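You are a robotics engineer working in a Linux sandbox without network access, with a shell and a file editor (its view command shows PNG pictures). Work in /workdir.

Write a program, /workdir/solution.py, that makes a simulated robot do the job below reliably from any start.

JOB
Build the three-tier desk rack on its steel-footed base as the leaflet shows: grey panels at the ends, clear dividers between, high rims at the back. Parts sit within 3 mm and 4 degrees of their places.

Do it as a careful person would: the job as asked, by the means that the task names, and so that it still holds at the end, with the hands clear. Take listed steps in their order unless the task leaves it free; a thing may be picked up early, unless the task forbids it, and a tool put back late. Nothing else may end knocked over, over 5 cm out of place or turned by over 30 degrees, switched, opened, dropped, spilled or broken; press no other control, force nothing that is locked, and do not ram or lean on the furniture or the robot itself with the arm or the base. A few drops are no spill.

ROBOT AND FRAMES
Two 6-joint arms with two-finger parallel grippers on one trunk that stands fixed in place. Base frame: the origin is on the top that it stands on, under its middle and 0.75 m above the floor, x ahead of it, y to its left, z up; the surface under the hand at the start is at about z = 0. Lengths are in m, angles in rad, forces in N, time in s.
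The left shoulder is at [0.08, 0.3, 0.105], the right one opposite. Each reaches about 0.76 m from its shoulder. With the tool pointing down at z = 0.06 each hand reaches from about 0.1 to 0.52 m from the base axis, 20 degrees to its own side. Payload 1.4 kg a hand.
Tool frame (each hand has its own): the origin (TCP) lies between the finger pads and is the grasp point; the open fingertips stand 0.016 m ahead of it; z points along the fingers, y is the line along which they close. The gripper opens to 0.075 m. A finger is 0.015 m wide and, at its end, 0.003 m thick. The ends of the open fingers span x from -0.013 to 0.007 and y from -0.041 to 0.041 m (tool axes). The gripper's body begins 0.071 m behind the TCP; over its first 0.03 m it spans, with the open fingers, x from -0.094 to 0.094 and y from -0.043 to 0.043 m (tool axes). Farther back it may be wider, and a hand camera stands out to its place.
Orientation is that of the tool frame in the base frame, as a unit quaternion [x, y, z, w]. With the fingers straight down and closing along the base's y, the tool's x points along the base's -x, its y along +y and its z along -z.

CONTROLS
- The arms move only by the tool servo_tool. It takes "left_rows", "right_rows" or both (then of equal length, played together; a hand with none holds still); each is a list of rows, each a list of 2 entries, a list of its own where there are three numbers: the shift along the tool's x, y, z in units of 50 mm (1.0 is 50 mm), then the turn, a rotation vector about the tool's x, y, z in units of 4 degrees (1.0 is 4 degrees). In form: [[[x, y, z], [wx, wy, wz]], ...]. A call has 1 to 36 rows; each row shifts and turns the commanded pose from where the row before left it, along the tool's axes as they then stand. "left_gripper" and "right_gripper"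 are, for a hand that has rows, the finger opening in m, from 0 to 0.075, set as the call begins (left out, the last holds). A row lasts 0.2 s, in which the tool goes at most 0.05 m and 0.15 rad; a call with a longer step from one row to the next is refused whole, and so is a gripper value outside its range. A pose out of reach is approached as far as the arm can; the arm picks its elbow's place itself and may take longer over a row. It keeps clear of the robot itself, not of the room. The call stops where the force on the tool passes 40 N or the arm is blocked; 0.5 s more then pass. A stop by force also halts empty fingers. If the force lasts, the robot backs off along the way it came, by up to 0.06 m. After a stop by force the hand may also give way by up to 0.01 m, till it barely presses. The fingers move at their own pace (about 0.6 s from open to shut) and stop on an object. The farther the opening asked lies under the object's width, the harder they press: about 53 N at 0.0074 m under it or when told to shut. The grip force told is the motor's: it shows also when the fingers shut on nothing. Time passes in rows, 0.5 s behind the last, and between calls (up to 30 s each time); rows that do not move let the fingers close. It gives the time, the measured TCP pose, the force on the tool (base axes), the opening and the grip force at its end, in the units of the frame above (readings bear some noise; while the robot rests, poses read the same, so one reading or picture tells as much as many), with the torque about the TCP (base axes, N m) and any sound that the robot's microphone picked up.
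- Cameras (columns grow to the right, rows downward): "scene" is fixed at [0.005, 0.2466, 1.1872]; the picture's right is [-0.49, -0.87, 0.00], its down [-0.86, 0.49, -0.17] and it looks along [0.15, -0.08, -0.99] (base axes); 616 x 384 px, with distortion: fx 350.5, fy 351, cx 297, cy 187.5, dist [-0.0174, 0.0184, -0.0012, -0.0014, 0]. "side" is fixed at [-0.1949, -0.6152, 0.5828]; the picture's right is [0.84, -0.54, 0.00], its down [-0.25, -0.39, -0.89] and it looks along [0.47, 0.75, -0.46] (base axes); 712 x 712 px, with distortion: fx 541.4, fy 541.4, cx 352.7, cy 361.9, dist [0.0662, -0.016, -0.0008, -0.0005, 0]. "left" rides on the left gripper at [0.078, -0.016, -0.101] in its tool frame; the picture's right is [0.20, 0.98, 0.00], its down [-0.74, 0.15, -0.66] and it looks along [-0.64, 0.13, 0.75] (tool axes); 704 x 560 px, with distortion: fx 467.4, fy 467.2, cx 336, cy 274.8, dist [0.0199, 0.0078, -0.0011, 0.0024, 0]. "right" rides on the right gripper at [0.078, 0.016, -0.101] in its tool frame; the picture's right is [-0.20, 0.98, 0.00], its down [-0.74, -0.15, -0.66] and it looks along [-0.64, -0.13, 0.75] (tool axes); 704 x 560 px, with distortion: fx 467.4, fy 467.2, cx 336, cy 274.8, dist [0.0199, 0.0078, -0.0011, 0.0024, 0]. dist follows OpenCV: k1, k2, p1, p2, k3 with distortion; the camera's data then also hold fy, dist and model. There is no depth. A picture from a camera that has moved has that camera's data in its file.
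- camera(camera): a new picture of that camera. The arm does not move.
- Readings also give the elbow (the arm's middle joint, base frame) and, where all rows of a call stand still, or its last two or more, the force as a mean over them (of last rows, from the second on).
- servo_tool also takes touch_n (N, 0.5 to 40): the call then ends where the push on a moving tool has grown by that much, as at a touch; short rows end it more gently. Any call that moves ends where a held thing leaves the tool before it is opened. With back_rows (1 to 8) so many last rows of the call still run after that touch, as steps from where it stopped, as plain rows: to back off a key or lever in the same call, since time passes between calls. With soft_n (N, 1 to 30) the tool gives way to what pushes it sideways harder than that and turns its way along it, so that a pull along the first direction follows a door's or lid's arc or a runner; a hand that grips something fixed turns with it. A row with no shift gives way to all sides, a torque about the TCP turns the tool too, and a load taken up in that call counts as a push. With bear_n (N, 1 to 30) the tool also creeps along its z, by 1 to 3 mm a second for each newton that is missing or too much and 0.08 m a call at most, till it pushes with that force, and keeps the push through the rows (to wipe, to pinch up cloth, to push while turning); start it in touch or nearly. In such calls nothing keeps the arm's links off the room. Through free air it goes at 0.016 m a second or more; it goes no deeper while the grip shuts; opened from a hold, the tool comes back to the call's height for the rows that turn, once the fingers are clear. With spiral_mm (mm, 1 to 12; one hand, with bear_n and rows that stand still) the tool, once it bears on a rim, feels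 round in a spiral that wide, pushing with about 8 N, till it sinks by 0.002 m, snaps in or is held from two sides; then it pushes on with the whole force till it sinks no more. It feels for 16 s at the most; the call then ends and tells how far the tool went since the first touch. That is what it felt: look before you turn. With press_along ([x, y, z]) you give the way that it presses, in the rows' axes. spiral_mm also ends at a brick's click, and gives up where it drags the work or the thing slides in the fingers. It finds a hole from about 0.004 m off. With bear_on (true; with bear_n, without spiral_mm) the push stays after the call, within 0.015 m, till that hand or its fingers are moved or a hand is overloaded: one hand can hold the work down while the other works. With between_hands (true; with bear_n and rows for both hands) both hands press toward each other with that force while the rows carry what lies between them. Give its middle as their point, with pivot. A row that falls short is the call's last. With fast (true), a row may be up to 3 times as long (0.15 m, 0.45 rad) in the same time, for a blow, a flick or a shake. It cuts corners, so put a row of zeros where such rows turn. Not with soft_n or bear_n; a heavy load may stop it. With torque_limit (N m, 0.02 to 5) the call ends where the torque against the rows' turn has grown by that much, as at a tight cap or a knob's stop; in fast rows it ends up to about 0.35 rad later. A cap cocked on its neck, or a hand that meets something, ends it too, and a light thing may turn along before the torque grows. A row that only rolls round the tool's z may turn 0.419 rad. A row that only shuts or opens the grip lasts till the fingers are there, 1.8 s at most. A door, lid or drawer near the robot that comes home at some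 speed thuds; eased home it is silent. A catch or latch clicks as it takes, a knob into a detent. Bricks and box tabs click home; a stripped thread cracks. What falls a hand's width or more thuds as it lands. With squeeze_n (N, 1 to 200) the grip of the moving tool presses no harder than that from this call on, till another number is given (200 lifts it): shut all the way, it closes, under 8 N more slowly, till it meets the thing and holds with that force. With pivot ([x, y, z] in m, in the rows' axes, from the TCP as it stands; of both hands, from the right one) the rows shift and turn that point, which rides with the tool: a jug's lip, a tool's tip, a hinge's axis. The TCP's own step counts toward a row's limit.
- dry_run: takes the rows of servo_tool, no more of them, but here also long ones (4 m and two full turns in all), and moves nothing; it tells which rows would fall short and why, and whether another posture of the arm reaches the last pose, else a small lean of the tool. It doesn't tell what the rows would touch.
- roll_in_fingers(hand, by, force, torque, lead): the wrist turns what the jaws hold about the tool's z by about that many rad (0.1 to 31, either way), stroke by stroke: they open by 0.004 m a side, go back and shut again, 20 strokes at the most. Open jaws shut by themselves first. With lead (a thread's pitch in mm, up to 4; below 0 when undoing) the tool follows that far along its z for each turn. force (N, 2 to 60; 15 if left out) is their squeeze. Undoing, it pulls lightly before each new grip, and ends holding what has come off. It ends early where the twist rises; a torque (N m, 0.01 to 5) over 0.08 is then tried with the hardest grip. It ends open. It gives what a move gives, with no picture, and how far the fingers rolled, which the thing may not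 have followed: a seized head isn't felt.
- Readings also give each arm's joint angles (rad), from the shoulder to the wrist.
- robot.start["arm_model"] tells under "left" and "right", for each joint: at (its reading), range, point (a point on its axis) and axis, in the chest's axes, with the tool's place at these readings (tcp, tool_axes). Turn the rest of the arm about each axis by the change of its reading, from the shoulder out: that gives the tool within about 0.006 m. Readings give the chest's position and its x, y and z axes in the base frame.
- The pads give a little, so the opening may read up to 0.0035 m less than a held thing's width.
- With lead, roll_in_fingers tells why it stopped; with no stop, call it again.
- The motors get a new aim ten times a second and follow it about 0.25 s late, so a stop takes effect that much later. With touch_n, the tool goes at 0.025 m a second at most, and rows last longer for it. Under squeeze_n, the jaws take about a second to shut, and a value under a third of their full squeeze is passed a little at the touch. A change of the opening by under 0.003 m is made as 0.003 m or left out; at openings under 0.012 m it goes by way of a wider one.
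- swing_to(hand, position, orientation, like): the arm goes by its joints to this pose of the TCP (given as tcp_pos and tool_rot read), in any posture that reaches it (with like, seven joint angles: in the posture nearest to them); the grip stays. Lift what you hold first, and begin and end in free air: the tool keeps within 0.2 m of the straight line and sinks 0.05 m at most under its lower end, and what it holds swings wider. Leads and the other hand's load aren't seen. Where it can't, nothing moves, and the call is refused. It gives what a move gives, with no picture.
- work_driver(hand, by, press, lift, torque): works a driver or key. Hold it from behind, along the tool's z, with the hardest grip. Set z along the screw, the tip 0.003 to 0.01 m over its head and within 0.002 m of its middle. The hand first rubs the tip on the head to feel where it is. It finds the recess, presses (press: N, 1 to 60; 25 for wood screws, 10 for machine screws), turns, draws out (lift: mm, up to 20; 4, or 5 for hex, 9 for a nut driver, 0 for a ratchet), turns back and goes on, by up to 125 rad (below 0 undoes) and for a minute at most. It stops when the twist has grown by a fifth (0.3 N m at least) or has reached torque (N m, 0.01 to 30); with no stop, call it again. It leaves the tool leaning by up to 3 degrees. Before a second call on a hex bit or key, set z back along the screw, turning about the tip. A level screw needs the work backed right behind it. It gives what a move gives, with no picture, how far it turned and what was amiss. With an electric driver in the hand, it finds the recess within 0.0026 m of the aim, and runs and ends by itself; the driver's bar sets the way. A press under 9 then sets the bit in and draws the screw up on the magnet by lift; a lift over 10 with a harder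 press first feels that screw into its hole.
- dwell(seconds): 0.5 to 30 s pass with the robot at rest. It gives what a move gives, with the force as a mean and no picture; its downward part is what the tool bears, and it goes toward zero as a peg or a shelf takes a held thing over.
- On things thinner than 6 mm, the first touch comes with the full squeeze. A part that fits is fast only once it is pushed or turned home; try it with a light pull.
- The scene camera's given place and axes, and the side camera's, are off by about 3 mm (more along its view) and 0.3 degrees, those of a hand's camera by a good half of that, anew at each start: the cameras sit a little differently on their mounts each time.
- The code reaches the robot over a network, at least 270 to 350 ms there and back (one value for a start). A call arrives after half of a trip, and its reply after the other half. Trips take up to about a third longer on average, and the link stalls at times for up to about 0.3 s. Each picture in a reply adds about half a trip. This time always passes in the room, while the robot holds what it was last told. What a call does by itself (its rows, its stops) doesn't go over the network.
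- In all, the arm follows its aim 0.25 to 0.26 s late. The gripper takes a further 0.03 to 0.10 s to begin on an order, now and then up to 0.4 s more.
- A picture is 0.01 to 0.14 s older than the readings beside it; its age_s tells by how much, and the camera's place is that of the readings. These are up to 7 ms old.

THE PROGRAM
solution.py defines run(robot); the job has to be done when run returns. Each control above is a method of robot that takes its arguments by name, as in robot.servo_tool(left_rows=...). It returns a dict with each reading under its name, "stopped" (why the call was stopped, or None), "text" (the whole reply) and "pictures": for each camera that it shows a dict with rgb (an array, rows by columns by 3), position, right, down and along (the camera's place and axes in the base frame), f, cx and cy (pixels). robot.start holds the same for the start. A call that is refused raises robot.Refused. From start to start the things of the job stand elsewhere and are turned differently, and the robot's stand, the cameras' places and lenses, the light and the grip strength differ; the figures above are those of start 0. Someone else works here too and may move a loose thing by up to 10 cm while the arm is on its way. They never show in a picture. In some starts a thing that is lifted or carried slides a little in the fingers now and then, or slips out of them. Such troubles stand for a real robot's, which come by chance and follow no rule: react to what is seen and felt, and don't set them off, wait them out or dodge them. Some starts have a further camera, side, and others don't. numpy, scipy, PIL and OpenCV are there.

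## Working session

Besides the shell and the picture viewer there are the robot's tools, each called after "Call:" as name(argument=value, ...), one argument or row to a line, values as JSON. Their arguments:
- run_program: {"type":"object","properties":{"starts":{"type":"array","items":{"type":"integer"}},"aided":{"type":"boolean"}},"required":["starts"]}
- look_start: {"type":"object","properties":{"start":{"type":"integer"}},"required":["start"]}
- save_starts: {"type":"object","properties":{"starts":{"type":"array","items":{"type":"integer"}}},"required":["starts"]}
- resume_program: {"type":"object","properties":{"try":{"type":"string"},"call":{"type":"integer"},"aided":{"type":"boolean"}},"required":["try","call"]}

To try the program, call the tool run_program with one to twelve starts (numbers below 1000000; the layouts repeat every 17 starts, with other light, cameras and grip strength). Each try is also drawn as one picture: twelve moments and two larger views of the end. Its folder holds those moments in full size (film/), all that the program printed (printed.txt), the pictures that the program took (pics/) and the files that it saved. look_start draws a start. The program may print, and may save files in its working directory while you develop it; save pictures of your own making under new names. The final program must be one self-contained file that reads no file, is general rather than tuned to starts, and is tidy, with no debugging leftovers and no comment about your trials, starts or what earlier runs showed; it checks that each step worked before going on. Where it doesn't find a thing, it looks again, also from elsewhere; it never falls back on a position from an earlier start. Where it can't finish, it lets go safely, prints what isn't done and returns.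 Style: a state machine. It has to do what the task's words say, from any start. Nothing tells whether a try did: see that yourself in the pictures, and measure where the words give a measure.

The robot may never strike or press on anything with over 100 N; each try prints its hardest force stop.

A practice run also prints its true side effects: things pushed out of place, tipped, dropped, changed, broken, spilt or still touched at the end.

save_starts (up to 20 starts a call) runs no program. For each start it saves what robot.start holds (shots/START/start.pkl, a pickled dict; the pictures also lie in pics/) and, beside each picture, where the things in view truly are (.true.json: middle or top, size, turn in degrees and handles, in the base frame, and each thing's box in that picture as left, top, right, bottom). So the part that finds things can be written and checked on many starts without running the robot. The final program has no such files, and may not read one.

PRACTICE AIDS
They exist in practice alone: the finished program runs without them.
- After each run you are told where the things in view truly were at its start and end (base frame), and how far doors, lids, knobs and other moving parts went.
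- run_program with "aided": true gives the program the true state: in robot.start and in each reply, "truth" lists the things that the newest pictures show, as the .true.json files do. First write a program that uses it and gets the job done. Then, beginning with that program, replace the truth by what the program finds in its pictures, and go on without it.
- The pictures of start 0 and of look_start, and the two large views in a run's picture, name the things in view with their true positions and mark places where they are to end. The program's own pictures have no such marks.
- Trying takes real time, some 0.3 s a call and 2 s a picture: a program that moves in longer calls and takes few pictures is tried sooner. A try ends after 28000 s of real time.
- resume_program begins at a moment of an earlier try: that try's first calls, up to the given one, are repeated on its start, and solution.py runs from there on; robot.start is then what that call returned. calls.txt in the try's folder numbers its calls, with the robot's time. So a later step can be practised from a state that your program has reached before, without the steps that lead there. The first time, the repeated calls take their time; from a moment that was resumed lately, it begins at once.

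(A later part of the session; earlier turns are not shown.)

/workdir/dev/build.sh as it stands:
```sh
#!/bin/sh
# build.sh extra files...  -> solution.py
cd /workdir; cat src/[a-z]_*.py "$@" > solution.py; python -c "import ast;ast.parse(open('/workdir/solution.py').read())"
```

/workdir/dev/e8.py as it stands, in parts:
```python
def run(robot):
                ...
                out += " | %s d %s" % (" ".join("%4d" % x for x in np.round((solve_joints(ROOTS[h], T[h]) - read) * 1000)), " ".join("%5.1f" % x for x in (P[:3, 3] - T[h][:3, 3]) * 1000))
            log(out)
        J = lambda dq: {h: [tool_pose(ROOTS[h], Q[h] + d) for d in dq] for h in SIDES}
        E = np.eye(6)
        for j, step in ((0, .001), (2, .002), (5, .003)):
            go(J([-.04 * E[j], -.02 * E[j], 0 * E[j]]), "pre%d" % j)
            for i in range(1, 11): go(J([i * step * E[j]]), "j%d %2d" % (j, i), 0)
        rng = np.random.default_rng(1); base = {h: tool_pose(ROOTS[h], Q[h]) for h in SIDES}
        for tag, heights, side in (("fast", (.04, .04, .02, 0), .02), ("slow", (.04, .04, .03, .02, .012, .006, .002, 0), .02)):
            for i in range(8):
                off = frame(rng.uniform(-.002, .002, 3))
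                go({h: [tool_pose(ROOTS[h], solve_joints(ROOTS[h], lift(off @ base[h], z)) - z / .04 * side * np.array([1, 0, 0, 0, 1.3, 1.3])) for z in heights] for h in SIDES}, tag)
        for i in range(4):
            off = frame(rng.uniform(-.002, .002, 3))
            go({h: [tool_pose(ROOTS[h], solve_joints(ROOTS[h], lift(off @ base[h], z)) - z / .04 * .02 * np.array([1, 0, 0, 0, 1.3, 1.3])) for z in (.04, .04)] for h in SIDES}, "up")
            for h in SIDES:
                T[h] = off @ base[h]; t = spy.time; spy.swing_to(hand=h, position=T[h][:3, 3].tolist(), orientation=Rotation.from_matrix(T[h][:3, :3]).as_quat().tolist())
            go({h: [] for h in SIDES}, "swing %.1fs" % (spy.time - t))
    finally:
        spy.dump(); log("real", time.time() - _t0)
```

```bash
cd /workdir; sed -i 's/(.04, .04, .02, 0)/(.02, .04, .04, .02, 0)/; s/(.04, .04, .03, .02, .012/(.02, .04, .04, .03, .02, .012/; s/for z in (.04, .04)\]/for z in (.02, .04, .04)]/' dev/e8.py; dev/build.sh dev/dbg.py dev/e8.py; cd dev; python fake.py 0 | tail -1; cd ..; grep -v "fit " runs/010_start14/log.txt | cut -c1-180 | awk '/#### move panel0/,/#### move panel4/' | head -120
```

```text
real 0.17861294746398926
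#### move panel0 by right lean 20 grip [-0.    -0.012  0.026] q 0.28 to [ 0.329 -0.003  0.068] -78 on base
== approach  #42 t99 real 214
   #43 t106 r n10 at [ 0.2791 -0.3661  0.1509] miss [ -2.2  -1.1  -0.1 | -0.19  0.52  0.04] dq [-4  0 -1  9 -4  6] F [2.5, 0.4, 1.7] w 0.0278
   -> rel [-20.1   1.3 -67.6 |  0.02  0.23 -0.61] doubt [0.9 1.4 1.4]
      true ([0.293, -0.365, 0.055], -90.0, 0, 'est', array([ 0.2929, -0.3651,  0.055 ]))
   #45 t109 r n4 at [ 0.2802 -0.3637  0.1161] miss [ -1.1   1.5  -0.9 |  0.24  0.09 -0.07] dq [ 2 -3  5  0  2 -4] F [1.4, -0.4, 2.2] w 0.0278
   #46 t110 r n1 at [ 0.2802 -0.3658  0.1155] miss [ -1.1  -0.7  -1.4 |  0.08  0.15 -0.06] dq [-5  0  5 -2  2  4] F [-3.9, 2.2, -3.3] w 0.0278
   #47 t112 r n1 at [ 0.2802 -0.3659  0.116 ] miss [ -1.1  -0.7  -0.9 | -0.06  0.20 -0.06] dq [-3  0  3  0 -1  3] F [-1.3, -1.2, -2.1] w 0.0278
   #48 t113 r n1 at [ 0.2828 -0.3647  0.1186] miss [  1.4   0.4   1.7 | -0.11 -0.30  0.25] dq [ 4  0 -5  0  0  0] F [-1.7, 0.0, -3.1] w 0.0278
   -> rel [-14.2   2.2 -34.7 | -0.30 -0.51 -0.53] doubt [0.7 1.3 1.3]
      true ([0.293, -0.365, 0.055], -90.0, 0, 'est', array([ 0.2928, -0.3652,  0.0549]))
   #50 t116 r n2 at [ 0.2797 -0.3647  0.1037] miss [ -1.6   0.5  -1.2 |  0.00  0.22 -0.15] dq [ 1 -3  6  0 -2 -3] F [2.6, 0.2, 2.4] w 0.0278
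   #51 t117 r n1 at [ 0.2799 -0.3642  0.1038] miss [ -1.4   1.0  -1.2 |  0.18  0.17 -0.09] dq [ 1 -3  6  0  1 -3] F [-0.8, 1.7, -1.9] w 0.0278
   #52 t118 r n1 at [ 0.2814 -0.3644  0.1042] miss [  0.1   0.8  -0.7 |  0.28  0.14 -0.06] dq [ 1  3  0  0  3 -3] F [-3.0, 1.8, -1.1] w 0.0278
   -> rel [ -7.3  -0.2 -22.3 | -0.11  0.04  0.45] doubt [0.7 1.3 1.2]
      true ([0.293, -0.365, 0.055], -90.0, 0, 'est', array([ 0.2929, -0.3652,  0.0548]))
   #54 t122 r n3 at [ 0.2817 -0.3652  0.0817] miss [  0.3   0.1   0.8 | -0.15  0.19  0.24] dq [ 3  3 -6  5 -3  2] F [0.7, -0.1, 2.0] w 0.0278
== grasp  #54 t122 real 251
== carry  #55 t124 real 255
   #56 t127 r n12 at [ 0.285  -0.3662  0.1508] miss [  2.6  -0.6  -0.9 | -0.61 -0.36  0.50] dq [  7   1   4 -14  -7   4] F [-1.7, 0.8, -3.4] w 0.0053
   -> off [346.7 -111.7  54.6 |  0.23 -1.07 -11.71] doubt [0.8 1.7 1.9] in hand [  1.3   0.0   0.6 |  0.33 -0.09  0.10]
      true (array([ 345.5, -113.6,   54.6]), 'yaw', np.float64(-12.0), 'tilt', 1)
   #58 t135 r n24 at [ 0.3104 -0.006   0.1689] miss [  1.0   1.1   3.3 |  0.50 -0.33 -0.41] dq [  0  -1 -11   3  -1  -7] F [-2.2, -5.0, -4.5] w 0.0053
== align  #58 t135 real 283
   -> off [ -0.9  -9.5  73.2 |  0.40  0.11  0.11] doubt [0.8 1.5 1.8] in hand [  1.7   0.0   0.4 |  0.28  0.09  0.12]
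      true (array([-0.4, -7.1, 72.6]), 'yaw', np.float64(0.0), 'tilt', 0)
   #60 t141 l n9 at [0.2878 0.0934 0.1539] miss [  2.6   1.0  -1.8 |  0.52 -0.00  0.43] dq [ 3  6 -3 -3 10  3] F [0.4, -0.1, 2.4] w 0.0750
   -> off [ -0.9  -8.8  73.2 |  0.64  0.07  0.14] doubt [0.7 0.7 0.6] in hand [  1.2  -0.0   0.6 |  0.31 -0.17  0.08]
      true (array([-0.4, -7.1, 73.6]), 'yaw', np.float64(0.0), 'tilt', 0)
   #62 t144 r n4 at [ 0.3194 -0.0058  0.133 ] miss [  0.1  -0.6   1.3 |  0.10 -0.07 -0.13] dq [-1 -3 -1  2  0 -1] F [-0.6, 0.8, 0.6] w 0.0053
   #63 t145 r n1 at [ 0.3188 -0.0049  0.1327] miss [ -0.5   0.3   1.0 |  0.10 -0.06  0.02] dq [ 1 -2 -1  1  0 -1] F [0.0, -0.5, 1.1] w 0.0053
   #64 t146 r n1 at [ 0.3195 -0.0055  0.1319] miss [  0.2  -0.3   0.3 | -0.04 -0.00  0.05] dq [-1  0 -1  1  0  2] F [-1.2, -0.3, 1.1] w 0.0053
   -> off [  2.2   0.7  36.5 |  0.10  0.00 -0.12] doubt [0.6 0.7 0.7] in hand [  1.3  -0.0   0.5 |  0.26 -0.17  0.11]
      true (array([ 2.8,  2.4, 36.6]), 'yaw', np.float64(-1.0), 'tilt', 0)
   -> off [  2.3   0.9  36.2 |  0.01  0.03 -0.12] doubt [0.5 0.5 0.5] in hand [  1.2  -0.0   0.7 |  0.23 -0.09  0.12]
      true (array([ 2.8,  2.4, 35.6]), 'yaw', np.float64(-1.0), 'tilt', 0)
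   #67 t151 r n2 at [ 0.3198 -0.0065  0.1165] miss [  0.5  -1.3   0.1 | -0.12  0.24 -0.22] dq [-4  1 -3  6  2  0] F [1.0, -0.3, 1.1] w 0.0053
   #68 t152 r n1 at [ 0.3187 -0.0043  0.1162] miss [ -0.5   0.8  -0.2 | -0.25 -0.26  0.18] dq [ 5  1 -1  0 -7  0] F [2.7, 0.4, 1.1] w 0.0053
   #69 t153 r n1 at [ 0.3201 -0.0056  0.1153] miss [  0.9  -0.4  -1.1 |  0.32  0.41 -0.25] dq [-6  1  2 -3  9  0] F [0.3, 0.2, 0.3] w 0.0053
   #70 t155 r n1 at [ 0.3203 -0.0048  0.1162] miss [  1.0   0.4  -0.2 |  0.25  0.07 -0.15] dq [-3  1 -1 -3  4 -1] F [-1.7, -3.1, -3.9] w 0.0053
   -> off [ -1.8  -0.1  20.4 |  0.10  0.18  0.41] doubt [0.5 0.6 0.6] in hand [  1.3  -0.0   0.5 |  0.18 -0.11  0.10]
      true (array([-1.5,  1.4, 20.6]), 'yaw', np.float64(0.0), 'tilt', 0)
   -> off [ -1.8   0.3  19.9 | -0.12  0.61  0.38] doubt [0.8 0.5 0.6] in hand [  1.0  -0.0   1.0 | -0.20  0.11  0.27]
      true (array([-1.5,  1.4, 20.6]), 'yaw', np.float64(0.0), 'tilt', 0)
   #73 t159 r n1 at [ 0.319  -0.0051  0.1165] miss [ -0.0   0.1  -0.3 |  0.13  0.24  0.06] dq [-2  1 -1  0  5  2] F [-1.3, -2.8, -3.4] w 0.0053
   -> off [ -0.5  -0.4  20.8 | -0.00 -0.04  0.29] doubt [0.5 0.6 0.6] in hand [  1.3  -0.0   0.8 | -0.05  0.10  0.17]
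      true (array([ 0.4,  0.9, 20.6]), 'yaw', np.float64(0.0), 'tilt', 0)
   -> off [ -1.0  -0.2  20.2 |  0.00  1.32  0.23] doubt [0.8 0.5 0.6] in hand [  1.3  -0.1   1.4 | -1.30  0.08  0.68]
      true (array([ 0.4,  0.9, 20.6]), 'yaw', np.float64(0.0), 'tilt', 0)
   #76 t163 r n1 at [ 0.3194 -0.0051  0.1187] miss [  0.1   0.1   1.5 |  0.12 -0.26 -0.08] dq [ 1 -4 -1  0 -3 -2] F [-3.0, -5.3, -3.1] w 0.0053
   #77 t164 r n1 at [ 0.3187 -0.0048  0.1168] miss [ -0.5   0.4  -0.3 | -0.18 -0.05  0.13] dq [ 3  1 -1  1 -3  0] F [-1.3, -4.0, -1.9] w 0.0053
   #78 t165 r n1 at [ 0.3187 -0.0055  0.1174] miss [ -0.6  -0.3   0.3 | -0.02  0.18  0.12] dq [ 0 -1 -1  3  3  2] F [-2.6, -1.6, -1.7] w 0.0053
   #79 t166 r n1 at [ 0.3189 -0.0049  0.118 ] miss [ -0.4   0.3   0.8 |  0.19  0.12 -0.22] dq [ 0 -1 -3  3  3 -4] F [-4.0, -3.5, -3.1] w 0.0053
   -> off [  2.3  -2.1  19.8 | -2.63 -0.66 -0.76] doubt [0.6 2.4 3.3] in hand [  2.8  -0.0   1.5 | -0.49  2.64  0.61]
      true (array([ 3.8,  0.1, 21.6]), 'yaw', np.float64(0.0), 'tilt', 1)
   -> off [  2.5   0.1  21.8 | -0.33 -1.17 -0.63] doubt [0.5 0.5 0.5] in hand [  1.4  -0.1   0.3 | -0.05  0.32  0.34]
      true (array([ 3.8,  0.1, 21.6]), 'yaw', np.float64(0.0), 'tilt', 1)
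   #82 t171 r n1 at [ 0.3205 -0.0063  0.1124] miss [  0.8  -1.2  -3.8 | -0.64  0.22 -0.57] dq [-1 10  1  2 -6 -7] F [1.7, 5.0, 3.7] w 0.0053
   #83 t172 r n1 at [ 0.32   -0.0041  0.112 ] miss [  0.3   1.0  -4.1 | -0.30  0.22  0.30] dq [ 1 10  3 -7  1  4] F [2.9, 3.3, 1.7] w 0.0053
   #84 t173 r n1 at [ 0.3193 -0.0044  0.1148] miss [ -0.4   0.7  -1.4 |  0.02  0.38  0.11] dq [ 0  5 -1  0  6  1] F [1.0, 1.2, -1.6] w 0.0053
   #85 t174 r n1 at [ 0.3201 -0.0081  0.1146] miss [  0.4  -3.0  -1.6 | -0.83  0.15 -0.45] dq [-2  5 -1 10 -9 -3] F [1.7, 3.5, -1.6] w 0.0053
   -> off [  3.7  -0.3  18.3 | -0.24 -0.94 -0.32] doubt [0.5 0.6 0.6] in hand [  1.6  -0.0   0.1 | -0.04  0.29  0.30]
      true (array([ 4.8, -0.1, 17.6]), 'yaw', np.float64(0.0), 'tilt', 1)
   -> off [  3.7  -0.0  18.0 | -0.26 -0.89 -0.40] doubt [0.4 0.4 0.4] in hand [  1.5  -0.1   0.4 | -0.07  0.32  0.38]
      true (array([ 4.8, -0.1, 17.6]), 'yaw', np.float64(0.0), 'tilt', 1)
== seat  #87 t174 real 402
   #88 t180 r n8 at [ 0.3179 -0.0065  0.102 ] miss [ -1.9  -1.4  11.4 |  0.70 -0.98 -0.08] dq [  4 -31  -2  13  -7  -4] F [-0.2, 1.1, 2.8] w 0.0053
   -> off [  0.4  -2.5   6.8 |  1.06  0.30  0.17] doubt [0.5 1.3 1.4] in hand [  2.0  -0.0   0.1 | -0.05  0.58  0.38]
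      true (array([ 1.2, -2.4,  6.6]), 'yaw', np.float64(1.0), 'tilt', 1)
   -> off [  0.6  -1.4   7.1 |  1.59  0.23  0.18] doubt [0.4 0.5 0.5] in hand [  1.4  -0.1   0.3 |  0.02  0.04  0.35]
      true (array([ 1.2, -2.4,  6.6]), 'yaw', np.float64(1.0), 'tilt', 2)
== carry  #90 t180 real 422
   #91 t186 r n12 at [ 0.3177 -0.0055  0.1789] miss [ -0.1   0.7   6.6 |  1.47 -1.11  0.30] dq [  1 -26  13 -20   3   4] F [-3.4, -4.0, -4.7] w 0.0053
   -> off [ -1.7  -2.3  84.7 |  3.05  1.50  0.74] doubt [0.5 0.6 0.7] in hand [  1.4  -0.1   0.3 |  0.09  0.05  0.32]
      true (array([-0.8, -2. , 84.6]), 'yaw', np.float64(1.0), 'tilt', 3)
   #93 t189 r n2 at [ 0.31   -0.0063  0.1722] miss [ -0.0   0.9   6.7 |  1.27 -1.15  0.09] dq [  2 -23   7 -14  -2   0] F [1.1, 0.0, 0.9] w 0.0053
== align  #93 t189 real 442
   -> off [ -1.6 -10.3  77.0 |  1.37  0.97  0.31] doubt [0.5 0.9 0.9] in hand [  1.6  -0.0   0.3 |  0.11  0.18  0.30]
      true (array([ -0.5, -10.3,  76.6]), 'yaw', np.float64(1.0), 'tilt', 2)
   -> off [ -1.6  -9.7  76.7 |  1.55  0.95  0.31] doubt [0.4 0.4 0.4] in hand [  1.3  -0.1   0.6 |  0.12 -0.01  0.29]
      true (array([ -0.5, -10.3,  76.6]), 'yaw', np.float64(1.0), 'tilt', 2)
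   #96 t194 r n5 at [ 0.3197 -0.0073  0.1337] miss [  0.0  -2.1   2.0 |  0.38 -0.02  0.21] dq [ -6 -12   8  -3   6   8] F [-1.1, 0.4, 1.0] w 0.0053
   #97 t195 r n1 at [ 0.3193 -0.0065  0.1309] miss [ -0.3  -1.4  -0.8 | -0.15  0.04 -0.27] dq [-1 -3  6 -1 -2 -3] F [-2.7, -4.6, -3.9] w 0.0053
   #98 t196 r n1 at [ 0.3185 -0.005   0.1322] miss [ -1.1   0.1   0.5 | -0.24  0.11 -0.05] dq [ 3  2 -6  8 -2 -3] F [-2.6, -5.1, -3.2] w 0.0053
   #99 t198 r n1 at [ 0.3204 -0.0052  0.1318] miss [  0.8  -0.0   0.1 |  0.12  0.19 -0.05] dq [-3  2 -4  2  4  1] F [0.8, 2.6, 2.5] w 0.0053
   -> off [  1.4   0.9  35.7 | -0.14  0.11 -0.11] doubt [0.4 0.5 0.6] in hand [  1.4  -0.0   0.5 |  0.11  0.01  0.27]
      true (array([ 1.8,  0.5, 35.6]), 'yaw', np.float64(1.0), 'tilt', 0)
   -> off [  1.4   1.0  35.5 | -0.28  0.11 -0.11] doubt [0.4 0.4 0.4] in hand [  1.3  -0.1   0.6 |  0.12  0.13  0.27]
      true (array([ 1.8,  0.5, 35.6]), 'yaw', np.float64(1.0), 'tilt', 0)
   #102 t202 r n2 at [ 0.3212 -0.0061  0.1158] miss [  1.6  -0.9  -0.7 | -0.36  0.05 -0.49] dq [-3  7 -7  7 -5 -5] F [2.0, 2.2, 1.1] w 0.0053
   #103 t203 r n1 at [ 0.3192 -0.0048  0.1118] miss [ -0.5   0.4  -4.7 | -0.35  0.18  0.17] dq [ 2  6 10 -9 -1  1] F [3.1, 4.1, 1.5] w 0.0053
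   #104 t205 r n1 at [ 0.3193 -0.0053  0.114 ] miss [ -0.3  -0.1  -2.5 | -0.27  0.38  0.12] dq [0 6 1 1 3 2] F [-0.3, -0.3, -3.3] w 0.0053
   #105 t206 r n1 at [ 0.3197 -0.0058  0.116 ] miss [  0.1  -0.6  -0.4 | -0.37  0.21 -0.34] dq [ 0  6 -7 10 -3 -5] F [-0.7, 0.7, -3.5] w 0.0053
   -> off [  2.4   0.0  19.6 | -0.26 -0.52 -0.28] doubt [0.4 0.5 0.5] in hand [  1.4  -0.0   0.5 |  0.09  0.12  0.25]
      true (array([ 2.8,  0.3, 19.6]), 'yaw', np.float64(0.0), 'tilt', 1)
   -> off [  2.3   0.2  19.4 | -0.29 -0.48 -0.36] doubt [0.4 0.4 0.4] in hand [  1.3  -0.1   0.6 |  0.07  0.15  0.31]
      true (array([ 3.8,  0.1, 19.6]), 'yaw', np.float64(0.0), 'tilt', 1)
   #108 t210 r n1 at [ 0.3183 -0.0046  0.1158] miss [ -1.3   0.5  -0.7 |  0.21 -0.37  0.14] dq [  5  -8  15 -13  -3  -1] F [3.9, 4.6, 1.0] w 0.0053
   #109 t211 r n1 at [ 0.3186 -0.0042  0.1161] miss [ -1.0   0.9  -0.3 |  0.35 -0.20  0.11] dq [  3  -6  11 -11   1  -2] F [-2.7, -3.1, -4.0] w 0.0053
   #110 t213 r n1 at [ 0.3182 -0.0046  0.1191] miss [ -1.4   0.5   2.6 |  0.27 -0.12  0.10] dq [ 3 -6 -1  3  1 -2] F [-3.0, -3.5, -2.8] w 0.0053
   #111 t214 r n1 at [ 0.3197 -0.0052  0.1163] miss [  0.1   0.0  -0.2 |  0.01  0.09 -0.12] dq [-1  1 -1  1  1 -2] F [-2.5, -1.8, -0.3] w 0.0053
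   -> off [  0.6  -0.0  21.1 | -0.02  0.09 -0.09] doubt [0.4 0.4 0.5] in hand [  1.4  -0.0   0.6 |  0.05  0.15  0.29]
      true (array([ 1.6, -0.5, 21.6]), 'yaw', np.float64(1.0), 'tilt', 0)
   -> off [  0.8   0.6  21.5 |  0.06 -0.10 -0.14] doubt [0.7 0.5 0.5] in hand [  0.7  -0.1   0.5 |  0.25  0.07  0.28]
      true (array([ 1.6, -0.5, 21.6]), 'yaw', np.float64(1.0), 'tilt', 0)
   #114 t218 r n1 at [ 0.3202 -0.0051  0.1173] miss [  1.1   0.2   1.2 |  0.06 -0.15 -0.21] dq [-1  1 -6  3 -2 -2] F [1.0, 0.2, 1.4] w 0.0053
   #115 t219 r n1 at [ 0.3197 -0.006   0.114 ] miss [  0.5  -0.7  -2.1 | -0.17 -0.06  0.06] dq [-1  0  8 -7 -2  3] F [3.1, 3.0, 1.9] w 0.0053
   #116 t220 r n1 at [ 0.3192 -0.0059  0.1145] miss [  0.1  -0.6  -1.6 | -0.12  0.06  0.03] dq [-1  0  6 -4  0  2] F [-0.7, -1.3, -3.5] w 0.0053
   #117 t222 r n1 at [ 0.3202 -0.0047  0.1182] miss [  1.1   0.6   2.1 |  0.18 -0.19  0.04] dq [-1  0 -8  3  0  2] F [0.0, -1.2, -2.7] w 0.0053
   -> off [ -2.5  -1.7  21.6 |  0.12  0.19  0.81] doubt [0.5 0.6 0.6] in hand [  1.2  -0.1   0.3 |  0.05 -0.01  0.20]
      true (array([-1.7, -1.8, 21.6]), 'yaw', np.float64(1.0), 'tilt', 0)
   -> off [ -2.6  -1.2  20.9 |  0.09  0.66  0.79] doubt [0.8 0.5 0.5] in hand [  1.0  -0.1   1.1 | -0.38  0.00  0.37]
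      true (array([-1.7, -1.8, 21.6]), 'yaw', np.float64(1.0), 'tilt', 0)
   #120 t226 r n1 at [ 0.3184 -0.007   0.1168] miss [ -0.7  -1.7   0.0 | -0.27 -0.08  0.05] dq [ 0 -5  6  1 -4  2] F [-3.0, -3.7, -2.3] w 0.0053
   #121 t228 r n1 at [ 0.3188 -0.0062  0.1197] miss [ -0.3  -0.9   3.0 | -0.04 -0.01 -0.02] dq [-1 -3 -8 11  0  0] F [-4.1, -4.2, -2.8] w 0.0053
   #122 t229 r n1 at [ 0.3187 -0.0055  0.1132] miss [ -0.5  -0.2  -3.5 |  0.06  0.20  0.01] dq [ -1  -1  15 -13   4   0] F [-0.5, 0.7, 2.1] w 0.0053
   #123 t230 r n1 at [ 0.3188 -0.0059  0.1155] miss [ -0.3  -0.6  -1.3 | -0.03  0.13 -0.15] dq [-1 -1  6 -3  1 -2] F [-5.8, -4.7, -3.4] w 0.0053
   -> off [  2.8   0.4  20.0 |  0.02 -0.46 -0.49] doubt [0.6 0.6 0.6] in hand [  1.1  -0.1   0.9 | -0.01  0.01  0.31]
      true (array([ 3.8,  0.1, 20.6]), 'yaw', np.float64(0.0), 'tilt', 1)
   -> off [  3.0   0.6  20.1 |  0.02 -0.49 -0.46] doubt [0.5 0.4 0.4] in hand [  1.0  -0.1   0.9 |  0.03 -0.01  0.29]Traceback (most recent call last):
  File "/workdir/dev/fake.py", line 36, in <module>
    run(F(sys.argv[1]))
    ~~~^^^^^^^^^^^^^^^^
  File "<string>", line 1570, in run
  File "<string>", line 1555, in go
  File "<string>", line 1489, in call
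  File "/workdir/dev/fake.py", line 20, in servo_tool
    assert norm(a)<=1 and norm(b)*4*DEG<=.15
           ^^^^^^^^^^^^^^^^^^^^^^^^^^^^^^^^^
AssertionError
```

Call:
run_program(
  starts=[0,3,14],
)

```text
start 0: the program crashed; ended at 52 s after 40 calls; force stops 0; side effects: none; picture: runs/011_start0/film.png
truly, at the start (base frame, m): rack base middle [0.241, 0.207, 0.029], turned 101.0 degrees; grey end panel middle [0.243, -0.015, 0.055], turned -90.0 degrees; clear rack divider middle [0.243, -0.059, 0.055], turned -90.0 degrees; grey end panel middle [0.243, -0.103, 0.055], turned -90.0 degrees; black rack shelf middle [0.147, 0.57, 0.025], turned -71.0 degrees; grey end panel middle [0.243, -0.147, 0.055], turned -90.0 degrees; clear rack divider middle [0.243, -0.191, 0.055], turned -90.0 degrees; grey end panel middle [0.243, -0.235, 0.055], turned -90.0 degrees; black rack shelf middle [0.452, 0.531, 0.025], turned 40.0 degrees; leaflet middle [0.491, -0.133, 0.133], turned -80.0 degrees
truly, at the end (base frame, m): rack base middle [0.241, 0.207, 0.029], turned 101.0 degrees; grey end panel middle [0.243, -0.015, 0.055], turned -90.0 degrees; clear rack divider middle [0.243, -0.059, 0.055], turned -90.0 degrees; grey end panel middle [0.243, -0.103, 0.055], turned -90.0 degrees; black rack shelf middle [0.147, 0.57, 0.025], turned -71.0 degrees; grey end panel middle [0.243, -0.147, 0.055], turned -90.0 degrees; clear rack divider middle [0.243, -0.191, 0.055], turned -90.0 degrees; grey end panel middle [0.243, -0.235, 0.055], turned -90.0 degrees; black rack shelf middle [0.452, 0.531, 0.025], turned 40.0 degrees; leaflet middle [0.491, -0.133, 0.133], turned -80.0 degrees
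Traceback (most recent call last):
  File "solution.py", line 1570, in run
    go({h: [tool_pose(ROOTS[h], solve_joints(ROOTS[h], lift(off @ base[h], z)) - z / .04 * side * np.array([1, 0, 0, 0, 1.3, 1.3])) for z in heights] for h in SIDES}, tag)
    ~~^^^^^^^^^^^^^^^^^^^^^^^^^^^^^^^^^^^^^^^^^^^^^^^^^^^^^^^^^^^^^^^^^^^^^^^^^^^^^^^^^^^^^^^^^^^^^^^^^^^^^^^^^^^^^^^^^^^^^^^^^^^^^^^^^^^^^^^^^^^^^^^^^^^^^^^^^^^^^^^^^^^^^
  File "solution.py", line 1555, in go
    r = spy.servo_tool(**k); out = tag
  File "solution.py", line 1489, in call
    r = getattr(s.robot, name)(**k); s.last = r
Refused: row 2 steps farther than a row can; nothing moved

start 3: the program crashed; ended at 47 s after 40 calls; force stops 0; side effects: none; picture: runs/011_start3/film.png
truly, at the start (base frame, m): rack base middle [0.295, 0.242, 0.029], turned 136.0 degrees; grey end panel middle [0.293, 0.035, 0.055], turned -90.0 degrees; clear rack divider middle [0.293, -0.009, 0.055], turned -90.0 degrees; grey end panel middle [0.293, -0.053, 0.055], turned -90.0 degrees; black rack shelf middle [0.152, 0.574, 0.025], turned -45.0 degrees; grey end panel middle [0.293, -0.097, 0.055], turned -90.0 degrees; clear rack divider middle [0.293, -0.141, 0.055], turned -90.0 degrees; grey end panel middle [0.293, -0.185, 0.055], turned -90.0 degrees; black rack shelf middle [0.429, 0.627, 0.025], turned -104.0 degrees; leaflet middle [0.584, -0.049, 0.133], turned -94.0 degrees
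truly, at the end (base frame, m): rack base middle [0.295, 0.242, 0.029], turned 136.0 degrees; grey end panel middle [0.293, 0.035, 0.055], turned -90.0 degrees; clear rack divider middle [0.293, -0.009, 0.055], turned -90.0 degrees; grey end panel middle [0.293, -0.053, 0.055], turned -90.0 degrees; black rack shelf middle [0.152, 0.574, 0.025], turned -45.0 degrees; grey end panel middle [0.293, -0.097, 0.055], turned -90.0 degrees; clear rack divider middle [0.293, -0.141, 0.055], turned -90.0 degrees; grey end panel middle [0.293, -0.185, 0.055], turned -90.0 degrees; black rack shelf middle [0.429, 0.627, 0.025], turned -104.0 degrees; leaflet middle [0.584, -0.049, 0.133], turned -94.0 degrees
Traceback (most recent call last):
  File "solution.py", line 1570, in run
    go({h: [tool_pose(ROOTS[h], solve_joints(ROOTS[h], lift(off @ base[h], z)) - z / .04 * side * np.array([1, 0, 0, 0, 1.3, 1.3])) for z in heights] for h in SIDES}, tag)
    ~~^^^^^^^^^^^^^^^^^^^^^^^^^^^^^^^^^^^^^^^^^^^^^^^^^^^^^^^^^^^^^^^^^^^^^^^^^^^^^^^^^^^^^^^^^^^^^^^^^^^^^^^^^^^^^^^^^^^^^^^^^^^^^^^^^^^^^^^^^^^^^^^^^^^^^^^^^^^^^^^^^^^^^
  File "solution.py", line 1555, in go
    r = spy.servo_tool(**k); out = tag
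  File "solution.py", line 1489, in call
    r = getattr(s.robot, name)(**k); s.last = r
Refused: row 2 steps farther than a row can; nothing moved

start 14: the program crashed; ended at 50 s after 40 calls; force stops 0; side effects: none; picture: runs/011_start14/film.png
truly, at the start (base frame, m): rack base middle [0.331, -0.135, 0.029], turned -92.0 degrees; grey end panel middle [0.293, -0.365, 0.055], turned -90.0 degrees; clear rack divider middle [0.293, -0.409, 0.055], turned -90.0 degrees; grey end panel middle [0.293, -0.453, 0.055], turned -90.0 degrees; black rack shelf middle [0.188, 0.098, 0.025], turned -88.0 degrees; grey end panel middle [0.293, -0.497, 0.055], turned -90.0 degrees; clear rack divider middle [0.293, -0.541, 0.055], turned -90.0 degrees; grey end panel middle [0.293, -0.585, 0.055], turned -90.0 degrees; black rack shelf middle [0.399, 0.223, 0.025], turned -83.0 degrees; leaflet middle [0.562, -0.493, 0.133], turned -97.0 degrees
truly, at the end (base frame, m): rack base middle [0.331, -0.135, 0.029], turned -92.0 degrees; grey end panel middle [0.293, -0.365, 0.055], turned -90.0 degrees; clear rack divider middle [0.293, -0.409, 0.055], turned -90.0 degrees; grey end panel middle [0.293, -0.453, 0.055], turned -90.0 degrees; black rack shelf middle [0.188, 0.098, 0.025], turned -88.0 degrees; grey end panel middle [0.293, -0.497, 0.055], turned -90.0 degrees; clear rack divider middle [0.293, -0.541, 0.055], turned -90.0 degrees; grey end panel middle [0.293, -0.585, 0.055], turned -90.0 degrees; black rack shelf middle [0.399, 0.223, 0.025], turned -83.0 degrees; leaflet middle [0.562, -0.493, 0.133], turned -97.0 degrees
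Traceback (most recent call last):
  File "solution.py", line 1570, in run
    go({h: [tool_pose(ROOTS[h], solve_joints(ROOTS[h], lift(off @ base[h], z)) - z / .04 * side * np.array([1, 0, 0, 0, 1.3, 1.3])) for z in heights] for h in SIDES}, tag)
    ~~^^^^^^^^^^^^^^^^^^^^^^^^^^^^^^^^^^^^^^^^^^^^^^^^^^^^^^^^^^^^^^^^^^^^^^^^^^^^^^^^^^^^^^^^^^^^^^^^^^^^^^^^^^^^^^^^^^^^^^^^^^^^^^^^^^^^^^^^^^^^^^^^^^^^^^^^^^^^^^^^^^^^^
  File "solution.py", line 1555, in go
    r = spy.servo_tool(**k); out = tag
  File "solution.py", line 1489, in call
    r = getattr(s.robot, name)(**k); s.last = r
Refused: row 2 steps farther than a row can; nothing moved
```

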